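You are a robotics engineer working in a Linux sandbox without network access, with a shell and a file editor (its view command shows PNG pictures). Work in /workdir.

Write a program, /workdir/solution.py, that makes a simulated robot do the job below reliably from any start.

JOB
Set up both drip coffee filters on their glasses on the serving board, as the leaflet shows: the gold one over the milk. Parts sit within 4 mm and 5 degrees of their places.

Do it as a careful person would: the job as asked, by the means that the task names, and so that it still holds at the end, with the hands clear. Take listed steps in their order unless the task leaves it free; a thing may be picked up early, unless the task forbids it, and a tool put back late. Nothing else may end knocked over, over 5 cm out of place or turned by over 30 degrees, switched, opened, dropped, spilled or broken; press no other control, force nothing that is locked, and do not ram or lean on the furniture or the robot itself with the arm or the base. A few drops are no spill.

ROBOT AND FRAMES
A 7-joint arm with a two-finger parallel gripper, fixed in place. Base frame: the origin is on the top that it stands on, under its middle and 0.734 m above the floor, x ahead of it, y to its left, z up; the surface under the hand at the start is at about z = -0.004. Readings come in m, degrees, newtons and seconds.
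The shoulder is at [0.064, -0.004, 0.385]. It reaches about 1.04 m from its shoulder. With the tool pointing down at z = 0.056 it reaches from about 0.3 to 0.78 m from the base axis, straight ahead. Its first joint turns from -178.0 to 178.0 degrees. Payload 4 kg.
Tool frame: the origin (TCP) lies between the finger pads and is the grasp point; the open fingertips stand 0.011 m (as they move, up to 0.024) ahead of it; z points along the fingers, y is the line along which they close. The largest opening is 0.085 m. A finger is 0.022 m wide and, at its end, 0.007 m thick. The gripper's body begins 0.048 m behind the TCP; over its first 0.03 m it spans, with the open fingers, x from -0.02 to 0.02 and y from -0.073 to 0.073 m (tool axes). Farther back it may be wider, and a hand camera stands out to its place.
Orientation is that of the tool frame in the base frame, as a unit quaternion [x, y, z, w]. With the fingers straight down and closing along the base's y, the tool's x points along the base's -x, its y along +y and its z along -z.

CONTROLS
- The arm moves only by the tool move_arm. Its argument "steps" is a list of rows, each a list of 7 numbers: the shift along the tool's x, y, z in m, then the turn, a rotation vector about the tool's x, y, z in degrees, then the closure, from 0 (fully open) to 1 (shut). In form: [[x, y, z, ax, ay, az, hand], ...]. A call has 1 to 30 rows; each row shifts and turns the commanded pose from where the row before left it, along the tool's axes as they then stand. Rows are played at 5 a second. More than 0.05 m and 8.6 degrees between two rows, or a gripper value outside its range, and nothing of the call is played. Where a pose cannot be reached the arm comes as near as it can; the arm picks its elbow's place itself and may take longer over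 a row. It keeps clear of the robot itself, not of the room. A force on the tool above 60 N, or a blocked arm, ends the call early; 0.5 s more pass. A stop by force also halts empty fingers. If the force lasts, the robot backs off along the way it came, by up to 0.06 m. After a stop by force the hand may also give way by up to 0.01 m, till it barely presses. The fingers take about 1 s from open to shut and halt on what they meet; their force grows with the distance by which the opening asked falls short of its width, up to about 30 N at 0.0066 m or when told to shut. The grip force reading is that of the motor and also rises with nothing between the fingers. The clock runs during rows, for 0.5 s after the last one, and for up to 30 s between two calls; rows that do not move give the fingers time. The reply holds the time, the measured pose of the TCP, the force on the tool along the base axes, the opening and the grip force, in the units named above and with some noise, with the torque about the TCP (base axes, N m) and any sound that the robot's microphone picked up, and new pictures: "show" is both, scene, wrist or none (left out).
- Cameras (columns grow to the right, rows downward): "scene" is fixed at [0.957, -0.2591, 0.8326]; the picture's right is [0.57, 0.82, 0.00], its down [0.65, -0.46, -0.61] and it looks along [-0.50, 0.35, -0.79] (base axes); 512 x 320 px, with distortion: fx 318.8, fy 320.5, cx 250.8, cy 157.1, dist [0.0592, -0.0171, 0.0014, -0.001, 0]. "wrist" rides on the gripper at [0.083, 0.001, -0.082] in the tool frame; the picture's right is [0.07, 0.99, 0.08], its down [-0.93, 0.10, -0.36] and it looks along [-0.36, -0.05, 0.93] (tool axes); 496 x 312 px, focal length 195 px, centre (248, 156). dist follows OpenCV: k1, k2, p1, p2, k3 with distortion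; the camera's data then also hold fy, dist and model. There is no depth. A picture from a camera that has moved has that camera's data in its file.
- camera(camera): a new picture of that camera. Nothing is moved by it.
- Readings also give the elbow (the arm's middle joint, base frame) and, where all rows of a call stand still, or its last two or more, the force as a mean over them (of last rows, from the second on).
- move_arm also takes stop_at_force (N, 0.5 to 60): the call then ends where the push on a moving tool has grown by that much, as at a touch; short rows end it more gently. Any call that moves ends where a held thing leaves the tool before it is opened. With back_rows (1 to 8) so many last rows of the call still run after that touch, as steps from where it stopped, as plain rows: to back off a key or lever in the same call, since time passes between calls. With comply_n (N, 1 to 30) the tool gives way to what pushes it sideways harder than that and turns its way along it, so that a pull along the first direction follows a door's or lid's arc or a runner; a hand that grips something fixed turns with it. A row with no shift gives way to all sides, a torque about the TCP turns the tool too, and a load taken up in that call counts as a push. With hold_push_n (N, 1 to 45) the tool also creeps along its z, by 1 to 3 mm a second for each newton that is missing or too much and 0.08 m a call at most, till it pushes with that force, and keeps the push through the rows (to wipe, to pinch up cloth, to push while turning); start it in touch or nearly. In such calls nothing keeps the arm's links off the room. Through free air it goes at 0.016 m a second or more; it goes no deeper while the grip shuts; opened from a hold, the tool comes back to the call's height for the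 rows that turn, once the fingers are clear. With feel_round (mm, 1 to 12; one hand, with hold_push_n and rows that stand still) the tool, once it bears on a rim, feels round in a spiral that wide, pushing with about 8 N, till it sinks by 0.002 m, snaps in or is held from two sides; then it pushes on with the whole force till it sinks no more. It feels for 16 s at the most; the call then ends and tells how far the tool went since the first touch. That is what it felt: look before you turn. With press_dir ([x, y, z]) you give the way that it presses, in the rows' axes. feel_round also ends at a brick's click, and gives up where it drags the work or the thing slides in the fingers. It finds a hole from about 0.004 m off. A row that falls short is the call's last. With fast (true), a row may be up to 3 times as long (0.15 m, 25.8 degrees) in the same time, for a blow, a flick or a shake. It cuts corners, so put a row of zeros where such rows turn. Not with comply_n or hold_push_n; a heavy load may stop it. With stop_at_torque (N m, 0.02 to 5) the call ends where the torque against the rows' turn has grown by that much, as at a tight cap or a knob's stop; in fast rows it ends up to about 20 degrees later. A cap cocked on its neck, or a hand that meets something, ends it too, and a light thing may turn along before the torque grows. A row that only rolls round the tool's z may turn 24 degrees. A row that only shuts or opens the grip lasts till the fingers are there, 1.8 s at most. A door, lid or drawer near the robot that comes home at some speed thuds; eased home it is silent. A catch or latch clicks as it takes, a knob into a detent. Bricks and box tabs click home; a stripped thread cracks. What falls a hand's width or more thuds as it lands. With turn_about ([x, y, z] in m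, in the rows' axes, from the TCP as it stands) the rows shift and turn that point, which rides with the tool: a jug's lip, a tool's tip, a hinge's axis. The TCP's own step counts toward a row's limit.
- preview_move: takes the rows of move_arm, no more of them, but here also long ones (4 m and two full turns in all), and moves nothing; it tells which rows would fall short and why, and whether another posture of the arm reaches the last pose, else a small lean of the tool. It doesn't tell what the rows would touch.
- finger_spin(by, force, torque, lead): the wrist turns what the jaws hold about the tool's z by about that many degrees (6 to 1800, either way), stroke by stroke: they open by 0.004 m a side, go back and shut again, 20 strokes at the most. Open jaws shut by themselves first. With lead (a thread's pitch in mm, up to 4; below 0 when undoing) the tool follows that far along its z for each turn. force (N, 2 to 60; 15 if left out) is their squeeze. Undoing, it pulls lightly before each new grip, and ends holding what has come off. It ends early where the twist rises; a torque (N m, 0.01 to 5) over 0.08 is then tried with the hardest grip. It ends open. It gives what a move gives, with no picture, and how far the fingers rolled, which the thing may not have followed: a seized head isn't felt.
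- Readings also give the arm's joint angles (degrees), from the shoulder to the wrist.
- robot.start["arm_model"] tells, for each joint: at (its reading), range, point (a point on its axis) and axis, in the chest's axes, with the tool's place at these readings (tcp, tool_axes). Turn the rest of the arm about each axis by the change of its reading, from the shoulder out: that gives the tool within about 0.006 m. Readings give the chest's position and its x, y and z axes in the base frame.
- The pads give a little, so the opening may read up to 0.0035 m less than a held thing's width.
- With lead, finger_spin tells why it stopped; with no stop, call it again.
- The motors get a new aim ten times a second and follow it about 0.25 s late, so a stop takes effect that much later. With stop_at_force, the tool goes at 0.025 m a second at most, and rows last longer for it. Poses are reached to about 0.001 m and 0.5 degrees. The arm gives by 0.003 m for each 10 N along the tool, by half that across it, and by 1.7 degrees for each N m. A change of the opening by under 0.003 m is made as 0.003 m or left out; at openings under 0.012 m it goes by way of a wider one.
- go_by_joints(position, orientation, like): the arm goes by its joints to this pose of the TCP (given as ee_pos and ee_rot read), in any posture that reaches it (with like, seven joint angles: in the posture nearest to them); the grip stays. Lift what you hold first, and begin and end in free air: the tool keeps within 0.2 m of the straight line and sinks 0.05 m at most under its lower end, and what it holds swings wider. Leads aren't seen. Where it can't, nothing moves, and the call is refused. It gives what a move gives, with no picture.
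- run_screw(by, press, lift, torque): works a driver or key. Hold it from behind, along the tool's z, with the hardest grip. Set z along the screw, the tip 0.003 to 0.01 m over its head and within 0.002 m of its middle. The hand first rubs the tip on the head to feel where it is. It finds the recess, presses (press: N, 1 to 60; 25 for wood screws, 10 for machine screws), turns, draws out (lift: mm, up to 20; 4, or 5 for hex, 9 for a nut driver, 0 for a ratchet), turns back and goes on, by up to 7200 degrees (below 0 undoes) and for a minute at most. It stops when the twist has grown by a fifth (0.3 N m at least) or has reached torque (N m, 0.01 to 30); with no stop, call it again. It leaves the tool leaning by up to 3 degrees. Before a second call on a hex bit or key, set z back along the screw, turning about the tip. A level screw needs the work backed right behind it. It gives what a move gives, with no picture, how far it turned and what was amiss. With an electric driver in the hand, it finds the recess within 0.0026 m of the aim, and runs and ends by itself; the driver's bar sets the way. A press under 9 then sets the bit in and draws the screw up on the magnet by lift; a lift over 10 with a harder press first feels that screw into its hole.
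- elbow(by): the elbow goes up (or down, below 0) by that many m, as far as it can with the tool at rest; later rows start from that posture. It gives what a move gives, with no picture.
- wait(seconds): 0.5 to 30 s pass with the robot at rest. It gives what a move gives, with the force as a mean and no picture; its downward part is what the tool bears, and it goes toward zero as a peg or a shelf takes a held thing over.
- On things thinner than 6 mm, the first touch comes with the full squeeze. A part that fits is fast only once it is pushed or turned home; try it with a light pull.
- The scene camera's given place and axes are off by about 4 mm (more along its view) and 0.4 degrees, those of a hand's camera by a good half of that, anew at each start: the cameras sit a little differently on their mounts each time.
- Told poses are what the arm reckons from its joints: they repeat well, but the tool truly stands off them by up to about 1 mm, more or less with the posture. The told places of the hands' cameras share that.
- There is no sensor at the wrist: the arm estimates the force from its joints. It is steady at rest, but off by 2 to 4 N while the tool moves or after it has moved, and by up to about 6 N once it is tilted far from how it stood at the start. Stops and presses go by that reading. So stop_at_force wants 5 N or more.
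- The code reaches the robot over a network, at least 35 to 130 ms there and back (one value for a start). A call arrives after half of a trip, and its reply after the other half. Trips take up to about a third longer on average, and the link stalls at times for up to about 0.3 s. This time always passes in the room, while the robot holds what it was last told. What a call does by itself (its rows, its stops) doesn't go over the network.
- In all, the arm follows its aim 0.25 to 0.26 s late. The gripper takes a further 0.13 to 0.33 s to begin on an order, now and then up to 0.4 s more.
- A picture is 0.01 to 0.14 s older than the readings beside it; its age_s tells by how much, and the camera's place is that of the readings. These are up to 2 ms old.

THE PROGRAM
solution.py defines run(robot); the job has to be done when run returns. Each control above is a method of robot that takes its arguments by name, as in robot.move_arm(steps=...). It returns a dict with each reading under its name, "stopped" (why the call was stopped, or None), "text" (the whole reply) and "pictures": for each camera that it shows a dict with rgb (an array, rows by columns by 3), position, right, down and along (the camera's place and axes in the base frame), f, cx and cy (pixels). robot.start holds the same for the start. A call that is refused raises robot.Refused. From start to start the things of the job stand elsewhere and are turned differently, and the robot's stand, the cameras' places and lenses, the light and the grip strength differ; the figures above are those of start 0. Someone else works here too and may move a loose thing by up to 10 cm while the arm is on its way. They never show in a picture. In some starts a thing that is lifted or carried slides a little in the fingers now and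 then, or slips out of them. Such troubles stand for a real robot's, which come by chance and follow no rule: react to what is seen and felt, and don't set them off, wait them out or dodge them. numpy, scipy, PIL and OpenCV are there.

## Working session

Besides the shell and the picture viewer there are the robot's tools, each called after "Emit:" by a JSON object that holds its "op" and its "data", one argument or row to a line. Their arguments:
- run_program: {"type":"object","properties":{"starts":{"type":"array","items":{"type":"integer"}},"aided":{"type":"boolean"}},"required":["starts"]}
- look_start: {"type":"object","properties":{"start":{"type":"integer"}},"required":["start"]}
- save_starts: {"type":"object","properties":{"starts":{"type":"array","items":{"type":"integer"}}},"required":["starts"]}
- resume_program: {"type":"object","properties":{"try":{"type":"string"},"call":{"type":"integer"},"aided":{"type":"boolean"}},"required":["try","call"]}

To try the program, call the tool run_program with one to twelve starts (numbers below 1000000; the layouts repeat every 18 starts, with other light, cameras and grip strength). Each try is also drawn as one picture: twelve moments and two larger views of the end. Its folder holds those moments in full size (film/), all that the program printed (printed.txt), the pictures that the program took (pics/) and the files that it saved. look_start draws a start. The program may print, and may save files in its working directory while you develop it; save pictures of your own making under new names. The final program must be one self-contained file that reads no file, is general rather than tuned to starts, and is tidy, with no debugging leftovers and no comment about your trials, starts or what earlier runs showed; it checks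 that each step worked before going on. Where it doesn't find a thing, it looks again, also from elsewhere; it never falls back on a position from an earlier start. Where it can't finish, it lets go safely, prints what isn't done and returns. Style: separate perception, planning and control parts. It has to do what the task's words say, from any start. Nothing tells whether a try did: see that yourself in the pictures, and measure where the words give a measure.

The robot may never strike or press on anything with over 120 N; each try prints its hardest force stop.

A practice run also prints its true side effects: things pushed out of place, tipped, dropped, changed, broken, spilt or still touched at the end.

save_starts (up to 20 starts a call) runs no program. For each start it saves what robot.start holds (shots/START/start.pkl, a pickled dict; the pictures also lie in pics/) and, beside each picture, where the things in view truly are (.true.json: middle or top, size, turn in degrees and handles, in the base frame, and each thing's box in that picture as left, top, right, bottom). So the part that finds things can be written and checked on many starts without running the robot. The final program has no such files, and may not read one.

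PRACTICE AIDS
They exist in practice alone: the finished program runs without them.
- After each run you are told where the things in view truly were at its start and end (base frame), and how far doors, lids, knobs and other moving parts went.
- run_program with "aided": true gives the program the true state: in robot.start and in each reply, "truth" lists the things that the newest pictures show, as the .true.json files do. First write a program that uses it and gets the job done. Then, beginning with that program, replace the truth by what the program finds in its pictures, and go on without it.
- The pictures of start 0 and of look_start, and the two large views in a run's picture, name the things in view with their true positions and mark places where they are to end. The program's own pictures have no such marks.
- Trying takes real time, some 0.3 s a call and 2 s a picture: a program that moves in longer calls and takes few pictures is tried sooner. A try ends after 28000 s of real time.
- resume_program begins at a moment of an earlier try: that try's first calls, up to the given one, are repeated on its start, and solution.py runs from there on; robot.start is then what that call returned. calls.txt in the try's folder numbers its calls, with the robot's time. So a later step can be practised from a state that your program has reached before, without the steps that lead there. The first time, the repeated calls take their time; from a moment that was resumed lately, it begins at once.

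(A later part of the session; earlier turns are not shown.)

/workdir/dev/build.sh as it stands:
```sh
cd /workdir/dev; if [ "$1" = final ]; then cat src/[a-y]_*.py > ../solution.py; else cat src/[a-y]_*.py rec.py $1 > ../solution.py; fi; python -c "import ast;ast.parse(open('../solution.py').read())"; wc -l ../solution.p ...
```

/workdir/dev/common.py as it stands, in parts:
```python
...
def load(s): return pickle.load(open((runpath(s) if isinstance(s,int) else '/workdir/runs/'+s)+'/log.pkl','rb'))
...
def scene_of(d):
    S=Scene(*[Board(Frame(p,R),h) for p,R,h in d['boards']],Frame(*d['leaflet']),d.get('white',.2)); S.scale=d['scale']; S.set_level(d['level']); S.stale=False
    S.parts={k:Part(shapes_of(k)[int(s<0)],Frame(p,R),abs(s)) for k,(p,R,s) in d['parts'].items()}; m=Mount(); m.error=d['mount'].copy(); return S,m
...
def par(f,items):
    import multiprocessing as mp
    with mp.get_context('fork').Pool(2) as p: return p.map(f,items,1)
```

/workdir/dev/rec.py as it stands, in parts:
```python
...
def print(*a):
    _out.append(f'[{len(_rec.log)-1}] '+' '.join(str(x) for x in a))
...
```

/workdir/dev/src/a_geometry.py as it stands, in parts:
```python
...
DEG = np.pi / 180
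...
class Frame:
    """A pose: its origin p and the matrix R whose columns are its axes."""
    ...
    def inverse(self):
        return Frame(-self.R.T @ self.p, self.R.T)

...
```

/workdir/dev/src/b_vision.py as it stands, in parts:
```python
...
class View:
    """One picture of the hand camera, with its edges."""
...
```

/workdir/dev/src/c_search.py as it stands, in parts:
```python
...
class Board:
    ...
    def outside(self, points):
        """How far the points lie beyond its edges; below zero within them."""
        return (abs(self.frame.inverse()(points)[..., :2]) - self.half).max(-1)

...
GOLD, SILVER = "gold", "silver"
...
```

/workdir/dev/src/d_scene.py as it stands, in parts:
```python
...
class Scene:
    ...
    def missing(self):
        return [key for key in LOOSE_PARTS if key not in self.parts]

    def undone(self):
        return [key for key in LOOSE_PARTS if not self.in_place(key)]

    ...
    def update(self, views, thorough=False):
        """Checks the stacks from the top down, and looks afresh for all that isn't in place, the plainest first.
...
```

View /workdir/my/end_024.png

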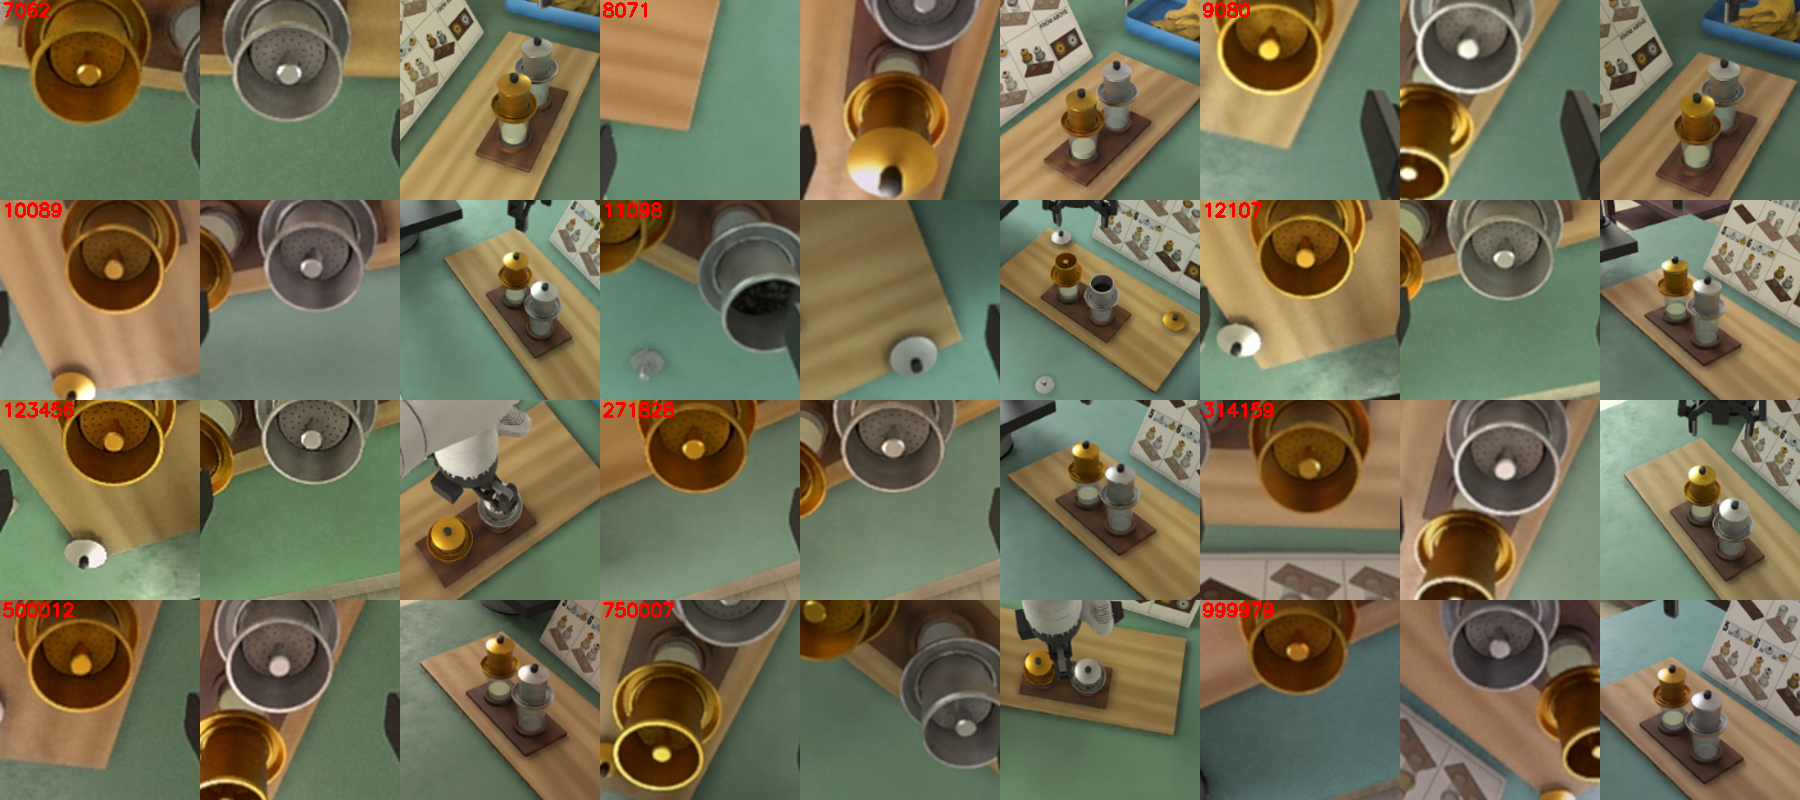

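```bash
cd /workdir/dev && cat src/d_scene.py && cat common.py && cat endcheck.py
```

```text
STACK = {shape.name: shape for shape in (SEAT, GLASS, DISH, CHAMBER, PRESS, LID)}
KEYS = [(metal, name) for name in STACK for metal in (GOLD, SILVER)]
SEATS, LOOSE_PARTS = KEYS[:2], KEYS[2:]
RESTS_ON = {"glass": ("seat", -0.2), "dish": ("glass", 75.8), "chamber": ("dish", 7.9),
            "press": ("chamber", 24), "lid": ("chamber", 49.9)}
SEAT_SPACING, SLAB_THICKNESS = 111, 9.2
CHAMBER_MOUTH = (22, 55.7)
NEAR_MARGIN, WIDE_MARGIN, LEAST_ROOM = 0.12, 0.28, 0.003


def shapes_of(key):
    """What a part can look like."""
    shapes = [MILK_GLASS] if key == (GOLD, "glass") else [*STACK.values(), *UPTURNED]
    return [shape for shape in shapes if shape.name == key[1]]


def base_of(key):
    return key[0], RESTS_ON[key[1]][0]


def height_in_stack(name):
    return RESTS_ON[name][1] + height_in_stack(RESTS_ON[name][0]) if name in RESTS_ON else 0


class Scene:
    """What is known of the work place. Parts go by keys such as ("gold", "dish"), in the leaflet's order."""

    def __init__(self, work_board, serving_board, leaflet, white):
        self.work_board, self.serving_board, self.leaflet, self.white = work_board, serving_board, leaflet, white
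        self.scale = 2 * serving_board.half[0] / SERVING_BOARD_SIZE[0]
        self.parts, self.doubted, self.stale = {}, [], True

    # ---------------------------------------------------------------- where things are

    @property
    def level(self):
        return self.work_board.frame.p[2]

    @property
    def floors(self):
        """The heights of the table, the work board and the serving board."""
        return self.level + np.array([-BOARD_THICKNESS, 0, SLAB_THICKNESS * MM * self.scale])

    def floors_at(self, points):
        """For each floor, whether something at the points could lie on it."""
        work, serving = self.work_board.outside(points), self.serving_board.outside(points)
        return np.array([work > -0.02, (work < 0.03) & (serving > -0.02), serving < 0.03])

    def spots(self, margin, step=0.004):
        """A 2-D array of points over the work board and a margin around it."""
        plane = grid(*(spread(half + margin, step) for half in self.work_board.half), 0)[:, :, 0]
        return self.work_board.frame(plane)

    def stances(self, shape, tilt, margin=NEAR_MARGIN):
        """Feet and axes for a shape that rests on a floor at a tilt (degrees) or leans over the work board's
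        edge, and which of them are possible."""
        spots = self.spots(margin)
        on = self.floors_at(spots) & (self.room(spots) > LEAST_ROOM) & (self.leaflet.inverse()(spots)[..., 1] < -0.02)
        lowest = Part(shape, Frame(np.zeros(3), turn([tilt * DEG, 0, 0])), self.scale).hull[:, 2].min()
        ways = [(z - lowest, axis + 0 * spots, where)
                for z, where in zip(self.floors, on) for axis in tilted_axes([tilt])]
        ways.append((self.floors[:2].mean(), unit(UP + 0.3 * self.work_board.outward(spots)), on[0] & on[1]))
        heights, axes, possible = map(np.array, zip(*ways))
        return np.array([spots + (z - self.level) * UP for z in heights]), axes, possible

    def level_stances(self, rises):
        """The same for level things at these heights over the work board."""
        feet = np.array([self.spots(0) + rise * UP for rise in rises])
        return feet, UP + 0 * feet, np.ones(feet.shape[:3], bool)

    def room(self, points):
        """The level distance from the points to the nearest part."""
        return np.min([norm((points - part.middle)[..., :2], axis=-1) - part.radius
                       for part in self.parts.values() if part.shape is not SEAT], 0, initial=1.0)

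    def missing(self):
        return [key for key in LOOSE_PARTS if key not in self.parts]

    def undone(self):
        return [key for key in LOOSE_PARTS if not self.in_place(key)]

    def place_of(self, key):
        """Where the part's foot belongs, or None while what it rests on isn't in place."""
        if not self.in_place(base_of(key)):
            return None
        return self.parts[base_of(key)].point(RESTS_ON[key[1]][1])

    def in_place(self, key):
        part = self.parts.get(key)
        if part is None or part.shape is SEAT:
            return part is not None
        place = self.place_of(key)
        return (place is not None and part.shape not in UPTURNED and norm((part.pose.p - place)[:2]) < 3.5 * MM
                and abs(part.pose.p[2] - place[2]) < 2.5 * MM and part.tilt < 4 * DEG)

    def stack_at(self, point, reach=0.02):
        """The parts whose middles lie over or under a point."""
        return [part for part in self.parts.values() if norm((part.middle - point)[:2]) < reach]

    def stacked_height(self, part):
        """The height that the part's foot should have, if it is on one of the stacks; else None."""
        height = self.floors[2] + part.size(height_in_stack(part.shape.name))
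        over_seat = any(other.shape is SEAT for other in self.stack_at(part.middle))
        return height if over_seat and abs(part.pose.p[2] - height) < 0.02 else None

    def chamber_around(self, part):
        return next((other for other in self.parts.values() if part.shape is PRESS and other.shape is CHAMBER
                     and norm(other.middle - part.middle) < 0.025), None)

    def covers(self, part):
        """The keys of the parts that lie on or in this one, the topmost first."""
        above = [key for key, other in self.parts.items() if key not in SEATS and other.middle[2] > part.middle[2]
                 and norm((other.middle - part.middle)[:2]) < 0.7 * (part.radius + other.radius)]
        return sorted(above, key=lambda key: -self.parts[key].middle[2])

    def first_to_take(self, key):
        """The part itself, unless a later one lies on it or in its place."""
        covers = self.covers(self.parts[key]) + self.covers(self.parts[base_of(key)])
        return next((other for other in covers if KEYS.index(other) > KEYS.index(key)), key)

    # ---------------------------------------------------------------- finding and checking

    def views_of(self, part, views):
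        """The views that are near the part, with what stands in front of it blanked out."""
        views, chamber = [view for view in views if view.distance(part) < SIGHT], self.chamber_around(part)
        if chamber is not None:
            return [view.through(chamber.ring(*CHAMBER_MOUTH)) for view in views]
        others = [other for other in self.parts.values() if other is not part and other.shape.paint]
        return [view.without([other for other in others if view.distance(other) < view.distance(part)])
                for view in views]

    def set_level(self, level):
        self.work_board = Board(self.work_board.frame.shifted((level - self.level) * UP), self.work_board.half)

    def gauge(self, views):
        """Takes the camera's mount and the board's height roughly from the plainest parts, and the size
        of things from the spacing of the rings."""
        upright = self.level_stances(spread(0.018, 0.006))
        parts = [part for shape, count in ((CHAMBER, 2), (LID, 1))
                 for part in candidates(shape, self.scale, views, *upright, count)]
        parts = fit(parts, views, LEVEL, calibrate=True)
        self.scale = parts[0].scale
        self.set_level(np.median([part.pose.p[2] for part in parts]))
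        self.find_seats(views, tolerance=7 * MM)
        if self.parts:
            left, right = (self.parts.pop(key) for key in SEATS)
            self.scale = norm(right.middle - left.middle) / (SEAT_SPACING * MM)
            self.update(views)

    def calibrate(self, views, serving_top):
        """Adjusts the camera's mount and the parts' size until all views agree with the height as felt."""
        standing = [part for part in self.parts.values() if part.tilt < DEG and abs(part.pose.p[2] - self.level) < MM]
        rise = serving_top - self.floors[2]
        self.set_level(self.level + rise)
        views[0].mount.error[:3] += rise * UP @ views[0].told.R
        if standing:
            standing = [part.moved(part.pose.shifted(rise * UP)) for part in standing]
            self.scale = fit(standing, views, RESTING, calibrate=True)[0].scale
        self.parts.clear()
        self.update(views)

    def wanted(self, shapes):
        return [shape for shape in shapes if any(shape in shapes_of(key) for key in self.missing())]

    def update(self, views, thorough=False):
        """Checks the stacks from the top down, and looks afresh for all that isn't in place, the plainest first.
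        A part that is now hidden under another is taken to be where it was."""
        self.find_seats(views)
        unsure = {key: self.parts.pop(key) for key in reversed(LOOSE_PARTS)
                  if key in self.parts and (not self.in_place(key) or self.contradicted(self.parts[key], views))}
        guesses = [*unsure.values()] + [Part(shapes_of(key)[0], Frame(self.place_of(key)), self.scale)
                                        for key in self.missing() if self.place_of(key) is not None]
        for group in ([CHAMBER], [DISH, LID, *UPTURNED] if thorough else [DISH, LID], [PRESS], [MILK_GLASS], [GLASS]):
            found = [part for shape in self.wanted(group)
                     for part in candidates(shape, self.scale, views, *self.stances(shape, shape.lie))]
            self.admit([guess for guess in guesses if guess.shape in self.wanted(group)] + found, views)
        if thorough:
            self.find_fallen(views)
        self.parts.update({key: part for key, part in unsure.items() if key not in self.parts and self.covers(part)})
        self.stale = False

    def find_fallen(self, views):
        """Looks for missing parts farther out on the table, and for dishes and lids also on top of other
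        things and at any tilt."""
        guesses, opaque = [], [part for part in self.parts.values() if part.shape.paint]
        for shape in self.wanted([CHAMBER, DISH, LID, PRESS, *UPTURNED]):
            guesses += candidates(shape, self.scale, views, *self.stances(shape, shape.lie, WIDE_MARGIN))
        for shape in self.wanted([DISH, LID, *UPTURNED]):
            guesses += candidates(shape, self.scale, views, *self.level_stances(np.arange(0.012, 0.17, 0.005)))
            around = [view.without(opaque) for view in views]
            for tilt in range(15, 61, 15):
                guesses += candidates(shape, self.scale, around, *self.stances(shape, tilt), count=4)
        self.admit([self.measured(guess, views)[0] for guess in guesses], views, anywhere=True)

    def find_seats(self, views, tolerance=3 * MM):
        """Measures the serving board's rings; what stands in them goes along if they have moved.
        The leaflet puts the gold filter on the reader's left."""
        board = find_serving_board(views, self.work_board)
        if board is None:
            return
        along, middle = board.frame.R[:, 0], at_height(board.frame.p, self.floors[2])
        step = along * np.sign(along @ self.leaflet.R[:, 0]) * SEAT_SPACING * MM * self.scale
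        rings = [measure_ring(Part(SEAT, Frame(middle + side * step), self.scale), views) for side in (-0.5, 0.5)]
        spacing = norm(rings[1].middle - rings[0].middle)
        if abs(spacing - norm(step)) < tolerance and all(evidence(ring, views) > 1 for ring in rings):
            self.serving_board = board
            shifts = {key[0]: ring.pose.p - self.parts.setdefault(key, ring).pose.p for key, ring in zip(SEATS, rings)}
            if max(map(norm, shifts.values())) > 3 * MM:
                self.parts.update({key: part.moved(part.pose.shifted(shifts[key[0]]))
                                   for key, part in self.parts.items() if self.in_place(key)})

    def measured(self, guess, views):
        """The part as measured near a guess, how surely it was seen, and the set that it seems to belong to."""
        seen, height = self.views_of(guess, views), self.stacked_height(guess)
        if not seen:
            return guess, 0, SILVER
        part = measure(guess, seen, self.floors[self.floors_at(guess.middle)] if height is None else [height])
        return part, evidence(part, seen), set_of(part, seen, self.white)

    def admit(self, guesses, views, anywhere=False):
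        """Takes the best of some guesses for the missing parts that they match. Glasses seldom lean, and a
        part that lies on or against another has to be seen very clearly."""
        found = [self.measured(guess, views) for guess in guesses]
        found.sort(key=lambda entry: entry[0].tilt * (0.3 if entry[0].shape.paint else 1.5) - entry[1])
        for part, sureness, metal in found:
            key = metal, part.shape.name
            has_room = self.room(part.middle) > LEAST_ROOM or self.stacked_height(part) is not None
            sure = sureness > 1.45 if anywhere else sureness > 1.2 and has_room
            sunk = part.hull[:, 2].min() < self.floors[0] - 8 * MM
            if sure and not sunk and key not in self.parts and part.shape in shapes_of(key):
                self.parts[key] = part

    def measure(self, key, views):
        """Measures a part anew, or forgets it if it isn't near where it was."""
        part, sureness, _ = self.measured(self.parts.pop(key), views)
        if sureness > 1:
            self.parts[key] = part
        else:
            self.stale = True

    def contradicted(self, part, views):
        """Whether the views should show the part, but don't."""
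        if self.chamber_around(part) or any(name != "press" for _, name in self.covers(part)):
            return False
        near = [view for view in views if view.distance(part) < 0.8 * SIGHT]
        seen = [view for view in self.views_of(part, near) if share_in_view(part, view) > 0.6]
        return bool(seen) and agreement(part, seen) < part.shape.plainness

    def review(self, views):
        """The parts on which the views cast new doubt. Any doubt makes the scene stale."""
        doubted = [part for part in self.parts.values() if self.contradicted(part, views)
                   and all(norm(part.middle - earlier.middle) > 3 * MM for earlier in self.doubted)]
        self.doubted += doubted
        self.stale |= bool(doubted)
        return doubted
import os
os.environ.setdefault('OMP_NUM_THREADS','1');os.environ.setdefault('OPENBLAS_NUM_THREADS','1')
import glob,time,pickle,sys
from viz import sheet
for _f in sorted(glob.glob('/workdir/dev/src/[a-y]_*.py')): exec(compile(open(_f).read(),_f,'exec'))
cv2.setNumThreads(1)
np.set_printoptions(suppress=True,linewidth=200,precision=3)
SH={'glass':GLASS,'dish':DISH,'chamber':CHAMBER,'press':PRESS,'lid':LID}
def shape_of(k): return shapes_of(k)[0]
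def draw(part,view,n=300,half=None,pts=True):
    half=half or max(part.radius*1.5,part.size(part.shape.hull[-1][1])*.8)
    u=np.array(view.project(part.middle)); r=half*view.f/max(view.camera.inverse()(part.middle)[2],.02); s=n/(2*r)
    M=np.array([[s,0,n/2-s*u[0]],[0,s,n/2-s*u[1]]])
    im=cv2.warpAffine(view.rgb,M,(n,n),flags=cv2.INTER_CUBIC).clip(0,255).astype('u1')
    P,_,f=outline(part.shape,part.scale,part.pose.p[None],part.pose.axis,view,0.8)
    a,b=view.pixels(P); k=f&(sample(view.free,a,b)>.99)
    if pts:
      for x,y in zip(a[k],b[k]): cv2.circle(im,(int((x*s+M[0,2])*16),int((y*s+M[1,2])*16)),12,(255,0,0),-1,cv2.LINE_AA,4)
    return im
def true_part(t,s):
    sh=SH[t['name'].split()[-1]]
    return Part(sh,Frame(np.array(t['centre'])-UP*sh.hull[-1][1]*MM*s/2),s)
def runpath(s): return sorted(glob.glob(f'/workdir/runs/00[678]_start{s}'))[-1]
def load(s): return pickle.load(open((runpath(s) if isinstance(s,int) else '/workdir/runs/'+s)+'/log.pkl','rb'))
def true_scale(L):
    return np.mean([t['size'][0] for _,_,r in L for t in r.get('truth',[]) if t['name']=='serving board'][:1])/0.2288
def first_truth(L,upto=14):
    T={}
    for _,_,r in L[:upto]:
        for t in r.get('truth',[]): T.setdefault(t['name'],t)
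    for _,_,r in L:
        for t in r.get('truth',[]): T.setdefault(t['name'],t)
    return T
def mount_of(s):
    m=Mount(); m.error=pickle.load(open('/workdir/dev/mounts.pkl','rb'))[s].copy(); return m
def nameof(key): return (('milk' if key[0]==GOLD else 'plain')+' glass') if key[1]=='glass' else key[0]+' filter '+key[1]
def keyof(n): return (GOLD if n[:4] in('gold','milk') else SILVER,n.split()[-1])
def scene_of(d):
    S=Scene(*[Board(Frame(p,R),h) for p,R,h in d['boards']],Frame(*d['leaflet']),d.get('white',.2)); S.scale=d['scale']; S.set_level(d['level']); S.stale=False
    S.parts={k:Part(shapes_of(k)[int(s<0)],Frame(p,R),abs(s)) for k,(p,R,s) in d['parts'].items()}; m=Mount(); m.error=d['mount'].copy(); return S,m
def runs(*pats): return sorted(d.split('/')[-1] for a in pats for d in glob.glob('/workdir/runs/'+a+'*') if os.path.exists(d+'/log.pkl'))
def pics(L,f): return [(i,r) for i,(n,k,r) in enumerate(L) if i and 'wrist' in r.get('pictures',{}) and f(r.get('tag') or '')]
OLD=[runpath(s).split('/')[-1] for s in range(18)]
def calibrated(d,L):
    "scene and mount of a run, with the height error taken out"
    if d in OLD: S,m=scene_of(pickle.load(open(f"/tmp/snap{d.split('start')[1]}.pkl",'rb')))
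    else: S,m=scene_of(next(r['snap'] for _,_,r in L if (r.get('tag') or '').startswith('advance')))
    _B=pickle.load(open('/workdir/dev/old/boards.pkl','rb'))
    if d in _B: S.work_board=Board(Frame(at_height(_B[d][0],S.level),_B[d][1]),_B[d][2])
    T=first_truth(L,36); dz=np.median([T[nameof(k)]['centre'][2]-p.middle[2] for k,p in S.parts.items() if k[1]!='seat'])
    if abs(dz)>.003:
        m.error[:3]+=dz*UP@View(L[0][2],m).told.R; S.set_level(S.level+dz); S.parts={k:p.moved(p.pose.shifted(dz*UP)) for k,p in S.parts.items()}
    return S,m,T
def survey_views(d,L,m): return [View(r,m) for i,r in pics(L,lambda t:t in(('survey','seats') if d in OLD else('take_stock/survey','take_stock')))[:12]]
def par(f,items):
    import multiprocessing as mp
    with mp.get_context('fork').Pool(2) as p: return p.map(f,items,1)
import glob,sys,cv2,json,numpy as np
T=[]
for d in sorted(glob.glob(f'/workdir/runs/{sys.argv[1]}_*'),key=lambda d:int(d.split('start')[1])):
    P=sorted(glob.glob(d+'/pics/*_wrist.png')); C=[json.load(open(p[:-3]+'json')) for p in P]
    X=np.array([c['position'] for c in C]); A=np.array([c['along'] for c in C])
    # pairs of inspection views: same height, looking at one point from two sides
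    pairs=[i for i in range(1,len(P)) if abs(X[i,2]-X[i-1,2])<.03 and .09<np.linalg.norm(X[i]-X[i-1])<.16 and np.linalg.norm((X[i]+.19*A[i])-(X[i-1]+.19*A[i-1]))<.055 and X[i,2]>.26]
    row=[]
    for i in pairs[-4:-2]:
        c=C[i]; im=cv2.imread(P[i]); s=c['f']/195; u,v=int(c['cx']),int(c['cy']+42*s); h=int(68*s)
        row.append(cv2.resize(im[max(0,v-h):v+h,u-h:u+h],(200,200),interpolation=cv2.INTER_CUBIC))
    im=cv2.imread(sorted(glob.glob(d+'/film/*.png'))[-1]); H,W=im.shape[:2]
    row.append(cv2.resize(im[int(H*.25):int(H*.8),int(W/2-H*.275):int(W/2+H*.275)],(200,200),interpolation=cv2.INTER_CUBIC))
    t=np.hstack(row); cv2.putText(t,d.split('start')[1],(2,16),0,.6,(0,0,255),2); T.append(t)
T+=[0*T[0]]*(-len(T)%3)
cv2.imwrite(f'/workdir/my/end_{sys.argv[1]}.png',np.vstack([np.hstack(T[i:i+3]) for i in range(0,len(T),3)]))
```

```bash
cd /workdir/dev && cat src/g_job.py && timeout 300 python ev.py 025
```

```text
# ======================================================================================
# The job
# ======================================================================================

OVERVIEW_HEIGHT, SURVEY_DISTANCE = 0.38, 0.21
TRAVEL_SPEED, CARRY_SPEED = 0.22, 0.14
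TRIES = 6


class Job:
    """Finds the work place, then puts the parts in their places one by one and checks each."""

    def __init__(self, robot):
        self.arm, self.room_camera = Arm(robot), robot.start["pictures"]["scene"]
        self.scene = self.planner = None
        self.held_key = self.held = None
        self.surveys, self.subject = 0, "work place"

    # ---------------------------------------------------------------- moving and looking

    def travel(self, options, opening):
        """Goes to the first of the planner's options that the arm can follow through, and returns it.
        The hand feels its way where it comes down among the things."""
        arm = self.arm
        arm.jaws(min(opening, arm.opening))
        for goal, *then in options[:8] + options[8:100:4]:
            for *way, end in self.planner.routes(arm.pose, goal, arm.width, self.held)[:1]:
                if arm.can_follow([*way, end], [goal, *then]):
                    sinks = end.p[2] < min(TRAVEL_HEIGHT, way[-1].p[2]) - 0.01
                    arm.follow(way if sinks else [*way, end], CARRY_SPEED if self.held else TRAVEL_SPEED)
                    arm.jaws(opening)
                    if sinks and not arm.feel(end, 0.025, 10):
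                        raise Blocked("the hand met something as it came down")
                    return goal, *then
        raise Blocked("there is no way for the hand")

    def look_at(self, target, distance, yaw):
        self.attempt(self.arm.unflip_wrist, OVERVIEW_HEIGHT)
        self.travel(self.planner.vantages(target, distance, yaw), FULL_OPENING)
        self.arm.raise_elbow(if_aside=0.12)
        return self.arm.look()

    def look_around(self, target, distance, rolls):
        """Views of a target with the hand rolled by these angles (degrees), the nearest first."""
        kinematics = self.arm.kinematics
        outward, side = bearing(target - kinematics.shoulder), np.copysign(DEG, kinematics.roll(self.arm.pose))
        return [self.look_at(target, distance, outward + side * roll) for roll in rolls]

    def find_work_place(self):
        """Looks for the boards and the leaflet from high up, first where the room's camera points."""
        arm, shoulder, views = self.arm, self.arm.kinematics.shoulder, []
        eye, along = np.array(self.room_camera["position"]), np.array(self.room_camera["along"])
        ahead = bearing(eye - along * eye[2] / along[2] - shoulder)

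        def look_along(yaw):
            for reach, lean in ((0.36, 0), (0.66, 15 * DEG)):
                spot = at_height(shoulder + reach * heading(yaw), OVERVIEW_HEIGHT)
                arm.move(Frame(spot, pointing(yaw, lean, yaw)), TRAVEL_SPEED)
                views.append(arm.look())
            return find_work_board(views, shoulder + 0.45 * heading(yaw))

        arm.rise(OVERVIEW_HEIGHT - arm.pose.p[2], TRAVEL_SPEED)
        for yaw in ahead + np.radians([0, 35, -35, -70, 70]):
            board = look_along(yaw)
            if board is not None and abs(wrap(bearing(board.frame.p - shoulder) - yaw)) > 15 * DEG:
                board = look_along(bearing(board.frame.p - shoulder))
            if board is not None:
                serving_board, leaflet = find_serving_board(views, board), find_leaflet(views, board)
                if serving_board is not None and leaflet is not None:
                    self.scene = Scene(board, serving_board, leaflet, paper_warmth(leaflet, views))
                    self.planner = Planner(self.scene, arm.kinematics, arm.lens)
                    return
        raise Trouble("the boards and the leaflet were not found")

    def survey(self):
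        """Views of the whole work board from two sides; each survey takes them from other places."""
        board = self.scene.work_board.frame
        outward = board.R[:, 0] * np.sign(board.R[:, 0] @ (board.p - self.arm.kinematics.shoulder))
        front = -self.scene.leaflet.R[:, 1]
        shift, spin = ((0, 0), (0.02, 15 * DEG), (0.09, -20 * DEG))[self.surveys % 3]
        stops = [(x, outward) for x in np.linspace(0.28, -0.24, 5)] + [(x, front) for x in np.linspace(-0.27, 0.27, 4)]
        self.surveys += 1
        views = [self.look_at(board.p + x * outward + shift * front, SURVEY_DISTANCE, bearing(side) + spin)
                 for x, side in stops]
        return views + self.look_around(self.scene.serving_board.frame.p, 0.115, (110, 0, -110))

    def feel_serving_board(self):
        """The height of the serving board's top, from light touches between its rings until two agree."""
        arm, heights = self.arm, []
        spot = np.mean([self.scene.parts[key].pose.p for key in SEATS], 0)
        self.travel(self.planner.touches(spot), TOUCH_OPENING)
        for _ in range(5):
            if arm.feel(arm.pose.shifted(-0.04 * UP), 0.005, 6):
                break
            heights.append(arm.pose.p[2] - fingertip(TOUCH_OPENING))
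            arm.rise(0.005)
            if len(heights) > 1 and abs(heights[-1] - heights[-2]) < MM:
                return np.mean(heights[-2:])
        raise Trouble("the serving board could not be felt")

    def require_seats(self, views=()):
        scene = self.scene
        if any(key not in scene.parts or scene.contradicted(scene.parts[key], views) for key in SEATS):
            raise Trouble("the serving board's rings were not found")

    def take_stock(self):
        """Finds everything, and settles its height by touch."""
        self.find_work_place()
        scene, views = self.scene, self.survey()
        scene.gauge(views)
        self.require_seats()
        serving_top = self.feel_serving_board()
        afterwards = self.look_around(scene.serving_board.frame.p, 0.13, [90])
        scene.calibrate(views, serving_top)
        self.require_seats(afterwards)
        scene.review(afterwards)
        for _ in range(2):
            if scene.stale or scene.missing():
                self.look_again()

    def look_again(self):
        self.scene.update(self.survey(), thorough=True)

    def inspect(self, key):
        """Measures a part closely from two sides."""
        views = self.look_around(self.scene.parts[key].top, 0.055, (50, -50))
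        self.scene.measure(key, views)
        self.scene.review(views)

    def require_sure(self):
        if self.scene.stale:
            raise Trouble("something is not where it should be")

    # ---------------------------------------------------------------- handling

    @property
    def carried(self):
        """The held part in the base frame."""
        return self.held.moved(self.arm.pose @ self.held.pose)

    def close_in(self, key):
        """Brings the open hand over a part, makes sure that it is still there, and returns the tool poses
        at it and with it lifted."""
        scene, part = self.scene, self.scene.parts[key]
        failed_before = any(norm(failed.p - part.top) < part.radius + 0.02 for failed in self.planner.failed_grasps)
        if part.tilt > 2 * DEG or part.shape in UPTURNED or failed_before:
            self.inspect(key)
        for tolerance in np.array([3, 4, 5, 6]):
            self.require_sure()
            part = scene.parts[key]
            _, grasp, lifted = self.travel(self.planner.grasps(part), opening_for(part))
            if part.shape in UPTURNED:
                return grasp, lifted
            view = self.arm.look()
            scene.measure(key, [view])
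            scene.review([view])
            self.require_sure()
            shift, swung = scene.parts[key].top - part.top, angle_between(scene.parts[key].pose.axis, part.pose.axis)
            if norm(shift) < tolerance * MM and swung < 1.3 * tolerance * DEG:
                return grasp.shifted(shift), lifted.shifted(shift)
        raise Trouble("its pose is unclear")

    def take(self, key):
        arm, (grasp, lifted) = self.arm, self.close_in(key)
        part, over = self.scene.parts[key], arm.pose
        reached = arm.feel(grasp, 0.025, 8) or norm(arm.pose.p - grasp.p) < 3 * MM
        if reached:
            arm.jaws(0)
        if not reached or abs(arm.width - part.size(GRIPS[part.shape].width)) > 3 * MM:
            self.planner.failed_grasps.append(grasp)
            arm.jaws(opening_for(part))
            arm.move(over)
            raise Trouble("the jaws didn't shut on it" if reached else "the fingers met something on the way down")
        self.held_key, self.held = key, as_held(self.scene.parts.pop(key), arm.pose)
        arm.move(lifted, 0.06)
        self.scene.review([self.check_hold()])

    def check_hold(self):
        """Measures how the held part sits in the fingers, and returns the view of what lies around it."""
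        view = self.arm.look()
        part = measure_held(self.carried, view)
        if self.arm.width < 0.4 * part.size(GRIPS[part.shape].width):
            raise Dropped("it is no longer in the fingers")
        self.held = part.moved(view.tool.inverse() @ part.pose)
        return view.without([part])

    def put(self, place, entry):
        """Sets the held part down by touch in a place that is `entry` deep, and lets go."""
        arm, scene = self.arm, self.scene

        def over_place(height):
            return carried_to(arm.pose, self.carried, place.shifted(height * UP))

        for slack in np.array([2.5, 3.5, 6]) * MM:
            self.travel(self.planner.placings(arm.pose, self.carried, place, entry), 0)
            if set(scene.review([self.check_hold()])) & set(scene.stack_at(place.p)):
                raise Trouble("what it goes on is no longer where it was")
            arm.feel(over_place(entry + 6 * MM), 0.025, 8)
            self.check_hold()
            arm.move(over_place(entry + 4 * MM), 0.05)
            if arm.feel(over_place(-0.5 * MM), 0.012, 6) or self.carried.pose.p[2] < place.p[2] + slack:
                return self.let_go()
        raise Trouble("it doesn't go down into its place")

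    def let_go(self):
        arm, key, part = self.arm, self.held_key, self.carried
        self.scene.parts[key], self.held = part, None
        arm.jaws(arm.width + GRIPS[part.shape].going * MM)
        arm.move(backed_off(arm.pose, part, -arm.pose.axis if part.shape is DISH else UP), 0.05)
        self.inspect(key)

    def put_in_place(self):
        """Aims between the middles of the part below and of the seat, so that small offsets don't add up."""
        scene, key = self.scene, self.held_key
        foot, seat = scene.place_of(key), scene.parts[key[0], "seat"].pose.p
        self.put(Frame(at_height((foot + seat) / 2, foot[2])), scene.parts[base_of(key)].top[2] - foot[2])

    def tip_over(self):
        """Stands the upturned part on its edge, and lets it down on its other side as the fingers draw back."""
        arm, grip = self.arm, GRIPS[self.held.shape]
        _, down, away = self.travel(self.planner.tippings(arm.pose, self.held), 0)
        arm.feel(down, 0.015, 6)
        self.held, self.scene.stale = None, True
        arm.jaws(arm.width + grip.going * MM)
        arm.move(away, 0.03)

    def set_aside(self):
        if self.held.shape in UPTURNED:
            self.tip_over()
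        else:
            self.put(self.planner.resting_place(self.arm.pose, self.carried), 0)

    # ---------------------------------------------------------------- the whole

    def advance(self, key):
        """Does the next thing that brings this part into its place."""
        scene = self.scene
        if key not in scene.parts:
            raise Trouble("it was not found")
        first = scene.first_to_take(key)
        self.take(first)
        if first == key and lean_in_hand(self.held) < GRIPS[self.held.shape].fitting_lean * DEG:
            self.put_in_place()
        else:
            self.set_aside()
        if not scene.undone():
            scene.review(self.look_around(scene.serving_board.frame.p, 0.3, [0]))
        self.require_sure()

    def free_hand(self):
        """Gets the hand empty and up out of the work."""
        self.arm.rise(0.01 if self.held else 0.05, 0.05)
        self.arm.raise_elbow()
        if self.held:
            self.set_aside()

    def attempt(self, step, *arguments):
        """Runs a step and tells whether it went without trouble."""
        try:
            step(*arguments)
        except Trouble as trouble:
            print(f"{self.subject}: {trouble}")
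            if isinstance(trouble, Dropped):
                self.held, self.scene.stale = None, True
            return False
        return True

    def run(self):
        """Does as much as it can, and returns the keys of the parts that aren't in place."""
        if not any(self.attempt(self.take_stock) for _ in range(3)):
            self.attempt(self.free_hand)
            return LOOSE_PARTS
        scene, tries = self.scene, Counter()
        while scene.undone() and tries[scene.undone()[0]] < TRIES:
            key = scene.undone()[0]
            self.subject = " ".join(key)
            tries[key] += 1
            if self.held or not self.attempt(self.advance, key):
                if self.attempt(self.free_hand) or not self.held:
                    self.attempt(self.look_again)
        if self.held:
            self.attempt(self.arm.feel, self.arm.pose.shifted(-0.3 * UP), 0.02, 6)
        if self.held:
            self.attempt(self.let_go)
        self.attempt(self.arm.rise, max(0.01, 0.32 - self.arm.pose.p[2]))
        return scene.undone()


def run(robot):
    undone = Job(robot).run()
    if undone:
        print("Not done. Not in place:", ", ".join(" ".join(key) for key in undone))
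    else:
        print("Both filters are set up on their glasses.")
025_start11098 0.5 1.1 1.1 1.1 1.1 dz11 | 1.7 1.7 1.1 1.2 2.1 dz11 sc-0.6 F5@92 elb3 nopre0 150:travel silver dish 198:take silver dish (150, 'thud')
025_start54 1.2 1.2 0.5 0.5 0.5 dz10 | 1.2 1.2 0.5 0.5 0.5 dz10 sc-0.3 F4@131 elb1 nopre0 73:put gold glass
025_start84 1.0 1.0 1.0 1.0 0.0 dz10 | 0.0 1.0 0.0 0.0 0.0 dz10 sc0.2 F6@217 elb2 nopre0
025_start85 1.4 1.4 1.4 1.8 0.4 dz10 | 0.6 1.2 1.2 0.6 0.6 dz10 sc0.0 F6@93 elb1 nopre0
025_start86 1.9 1.1 0.8 0.8 0.8 dz11 | 2.3 2.2 1.4 0.9 0.8 dz10 sc-0.1 F4@300 elb2 nopre0
025_start87 1.6 1.6 0.7 0.7 0.7 dz10 | 0.7 1.6 1.5 0.7 1.5 dz10 sc0.1 F4@72 elb2 nopre0
025_start88 0.4 1.2 0.4 0.4 0.4 dz10 | 0.9 1.9 1.9 0.9 1.0 dz10 sc-0.1 F4@76 elb0 nopre0 253:put silver press
025_start89 1.4 2.1 0.8 1.7 0.8 dz10 | 0.9 0.3 0.9 0.9 0.9 dz10 sc-0.3 F4@184 elb2 nopre0
```

```bash
cd /workdir/dev && cat ev.py && grep -n "class View" -A32 src/*.py | head -60 && ls /workdir/runs/024_start11098/pics | tail -30 && cat /workdir/runs/024_start11098/printed.txt && cat $(ls /workdir/runs/024_start11098/pics/*wrist.json | tail -1)
```

```text
# end state of aided runs against the truth
from common import *
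np.set_printoptions(precision=1)
for d in sorted(sum((glob.glob('/workdir/runs/'+a+'*') for a in sys.argv[1:]),[])):
    L=load(d.split('/')[-1]); T={}; o=[]
    for _,_,r in L:
        for t in r.get('truth',[]): T[t['name']]=t
    sc=true_scale(L); B=T['serving board']; sn=L[-1][2]['snap']; worst=0
    for metal in(GOLD,SILVER):
        seat=min((np.array(B['centre'])+sg*.0555*sc*heading(B['yaw']*DEG) for sg in(-1,1)),key=lambda p:norm(p-sn['parts'][metal,'seat'][0]))
        c={n:np.array(T[nameof((metal,n))]['centre']) for n in SH}
        o.append(' '.join(f"{norm((c[n]-seat)[:2])*1000:.1f}"+(f"/{T[nameof((metal,n))]['tilt']}°" if T[nameof((metal,n))]['tilt'] else '') for n in SH)+f" dz{(c['press'][2]-c['chamber'][2])*1000/sc:.0f}")
    stops=[f"{i}:{r['tag'].split('/')[-1]}" for i,(n,k,r) in enumerate(L) if r.get('stopped') and '/feel_' not in r['tag']]
    heard=[(i,r['heard']) for i,(n,k,r) in enumerate(L) if r.get('heard')]
    F=max((norm(r['ft_force']),i) for i,(n,k,r) in enumerate(L) if 'ft_force' in r)
    print(d.split('/')[-1],' | '.join(o),f"sc{100*(sn['scale']/sc-1):.1f} F{F[0]:.0f}@{F[1]} elb{sum(n=='elbow' for n,_,_ in L)} nopre{sum('would fall short' in r for _,_,r in L)}",*stops,*heard)
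src/b_vision.py:25:class View:
src/b_vision.py-26-    """One picture of the hand camera, with its edges."""
src/b_vision.py-27-
src/b_vision.py-28-    def __init__(self, reply, mount):
src/b_vision.py-29-        picture = reply["pictures"]["wrist"]
src/b_vision.py-30-        axes = Rotation.from_matrix(np.column_stack([picture[k] for k in ("right", "down", "along")]))
src/b_vision.py-31-        self.told = Frame(np.array(picture["position"], float), axes.as_matrix())
src/b_vision.py-32-        self.mount, self.tool = mount, tool_pose(reply)
src/b_vision.py-33-        self.f, self.cx, self.cy = picture["f"], picture["cx"] - 0.5, picture["cy"] - 0.5
src/b_vision.py-34-        self.rgb = np.asarray(picture["rgb"], np.float32)
src/b_vision.py-35-        self.free = self._clear_of(self.tool(hand_blocks(reply["gripper_width"])))
src/b_vision.py-36-        self.tone = cv2.GaussianBlur(np.sqrt(self.rgb + 4), (0, 0), 0.6)
src/b_vision.py-37-        gx, gy = (cv2.Scharr(self.tone, -1, *order, scale=1 / 32) for order in ((1, 0), (0, 1)))
src/b_vision.py-38-        xx, yy, xy = (gx * gx).sum(2), (gy * gy).sum(2), (gx * gy).sum(2)
src/b_vision.py-39-        self.grain = float(np.sqrt(np.percentile((xx + yy)[self.free > 0], 35))) + 1e-3
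src/b_vision.py-40-        weight = self.free / (xx + yy + (2.5 * self.grain) ** 2)
src/b_vision.py-41-        self.edges = np.dstack([(xx - yy) * weight, 2 * xy * weight, self.free])
src/b_vision.py-42-        self.soft_edges = cv2.GaussianBlur(self.edges, (0, 0), 1.2)
src/b_vision.py-43-
src/b_vision.py-44-    @property
src/b_vision.py-45-    def camera(self):
src/b_vision.py-46-        return self.told @ self.mount.frame
src/b_vision.py-47-
src/b_vision.py-48-    def _clear_of(self, bodies):
src/b_vision.py-49-        """A mask of the picture outside some convex bodies, each given by its corners."""
src/b_vision.py-50-        clear = np.ones(self.rgb.shape[:2], np.uint8)
src/b_vision.py-51-        for body in bodies:
src/b_vision.py-52-            local = self.camera.inverse()(body)
src/b_vision.py-53-            if local[:, 2].max() > 0:
src/b_vision.py-54-                corners = np.stack(self.pixels(local), -1).clip(-20000, 20000)
src/b_vision.py-55-                cv2.fillConvexPoly(clear, cv2.convexHull(corners.astype(np.int32)), 0)
src/b_vision.py-56-        return cv2.erode(clear, np.ones((7, 7)), borderValue=0).astype(np.float32)
src/b_vision.py-57-
596_wrist.json
596_wrist.png
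599_wrist.json
599_wrist.png
602_wrist.json
602_wrist.png
608_wrist.json
608_wrist.png
611_wrist.json
611_wrist.png
614_wrist.json
614_wrist.png
617_wrist.json
617_wrist.png
620_wrist.json
620_wrist.png
623_wrist.json
623_wrist.png
626_wrist.json
626_wrist.png
629_wrist.json
629_wrist.png
632_wrist.json
632_wrist.png
635_wrist.json
635_wrist.png
638_wrist.json
638_wrist.png
641_wrist.json
641_wrist.png
silver dish: it slipped out of the fingers
silver dish: something is not where it should be
silver press: it was not found
silver press: it was not found
silver press: it was not found
silver press: it was not found
silver press: it was not found
silver press: it was not found
Not done. Not in place: silver press, gold lid, silver lid
{"position": [0.4554, 0.1144, 0.2912], "right": [0.9054, 0.4244, 0.0154], "down": [0.3831, -0.8319, 0.4015], "along": [0.1832, -0.3576, -0.9157], "f": 199.8, "cx": 248.0, "cy": 156.0, "age_s": 0.026}
```

```bash
cd /workdir/dev && cat > t4.py <<'E'
from common import *
import json
L=load('025_start11098')
snap=L[-1][2]['snap']
r0=L[0][2]
P=sorted(glob.glob('/workdir/runs/024_start11098/pics/*_wrist.png'))
def one(k):
    S,m=scene_of(snap)
    v0=View(r0,m); rel=v0.told.inverse()@v0.tool
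    V=[]
    for p in P[len(P)-12*(k+1):len(P)-12*k]:
        c=json.load(open(p[:-3]+'json')); c['rgb']=cv2.imread(p)[...,::-1]
        R=Rotation.from_matrix(np.column_stack([c[a] for a in('right','down','along')])).as_matrix()
        t=Frame(np.array(c['position']),R)@rel
        V.append(View({'pictures':{'wrist':c},'ee_pos':t.p,'ee_rot':Rotation.from_matrix(t.R).as_quat(),'gripper_width':0.085},m))
    for key in [(SILVER,'press'),(GOLD,'lid'),(SILVER,'lid')]: S.parts.pop(key)
    t=time.time(); S.update(V,True)
    p=S.parts.get((SILVER,'press'))
    print(k,f't{time.time()-t:.0f}','missing',S.missing(),'undone',S.undone(),p and (p.middle,round(p.tilt/DEG),S.work_board.outside(p.middle)),flush=True)
par(one,[0,1,2])
E
timeout 500 python t4.py; ls /workdir/runs/024_start11098
```

```text
0 t19 missing [] undone [('silver', 'press'), ('gold', 'lid'), ('silver', 'lid')] (array([ 0.527, -0.196,  0.008]), 0, np.float64(0.1478666365655154))
1 t20 missing [] undone [('silver', 'press'), ('gold', 'lid'), ('silver', 'lid')] (array([ 0.527, -0.197,  0.008]), 0, np.float64(0.14853740143227284))
2 t21 missing [] undone [('silver', 'press'), ('gold', 'lid'), ('silver', 'lid')] (array([ 0.527, -0.197,  0.008]), 0, np.float64(0.1484865150027379))
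calls.txt
film
film.png
pics
printed.txt
solution.py
```

```bash
cd /workdir/dev && sh build.sh final && grep -nE "truth|pickle|open\(|imwrite|TODO|debug" ../solution.py; awk 'length>120' ../solution.py | wc -l; md5sum ../solution.py; cp ../solution.py old/final_026.py
```

```text
1676 ../solution.py
0
5aa2b63623ee0a0bf7ee58cb0d8cc41a  ../solution.py
```

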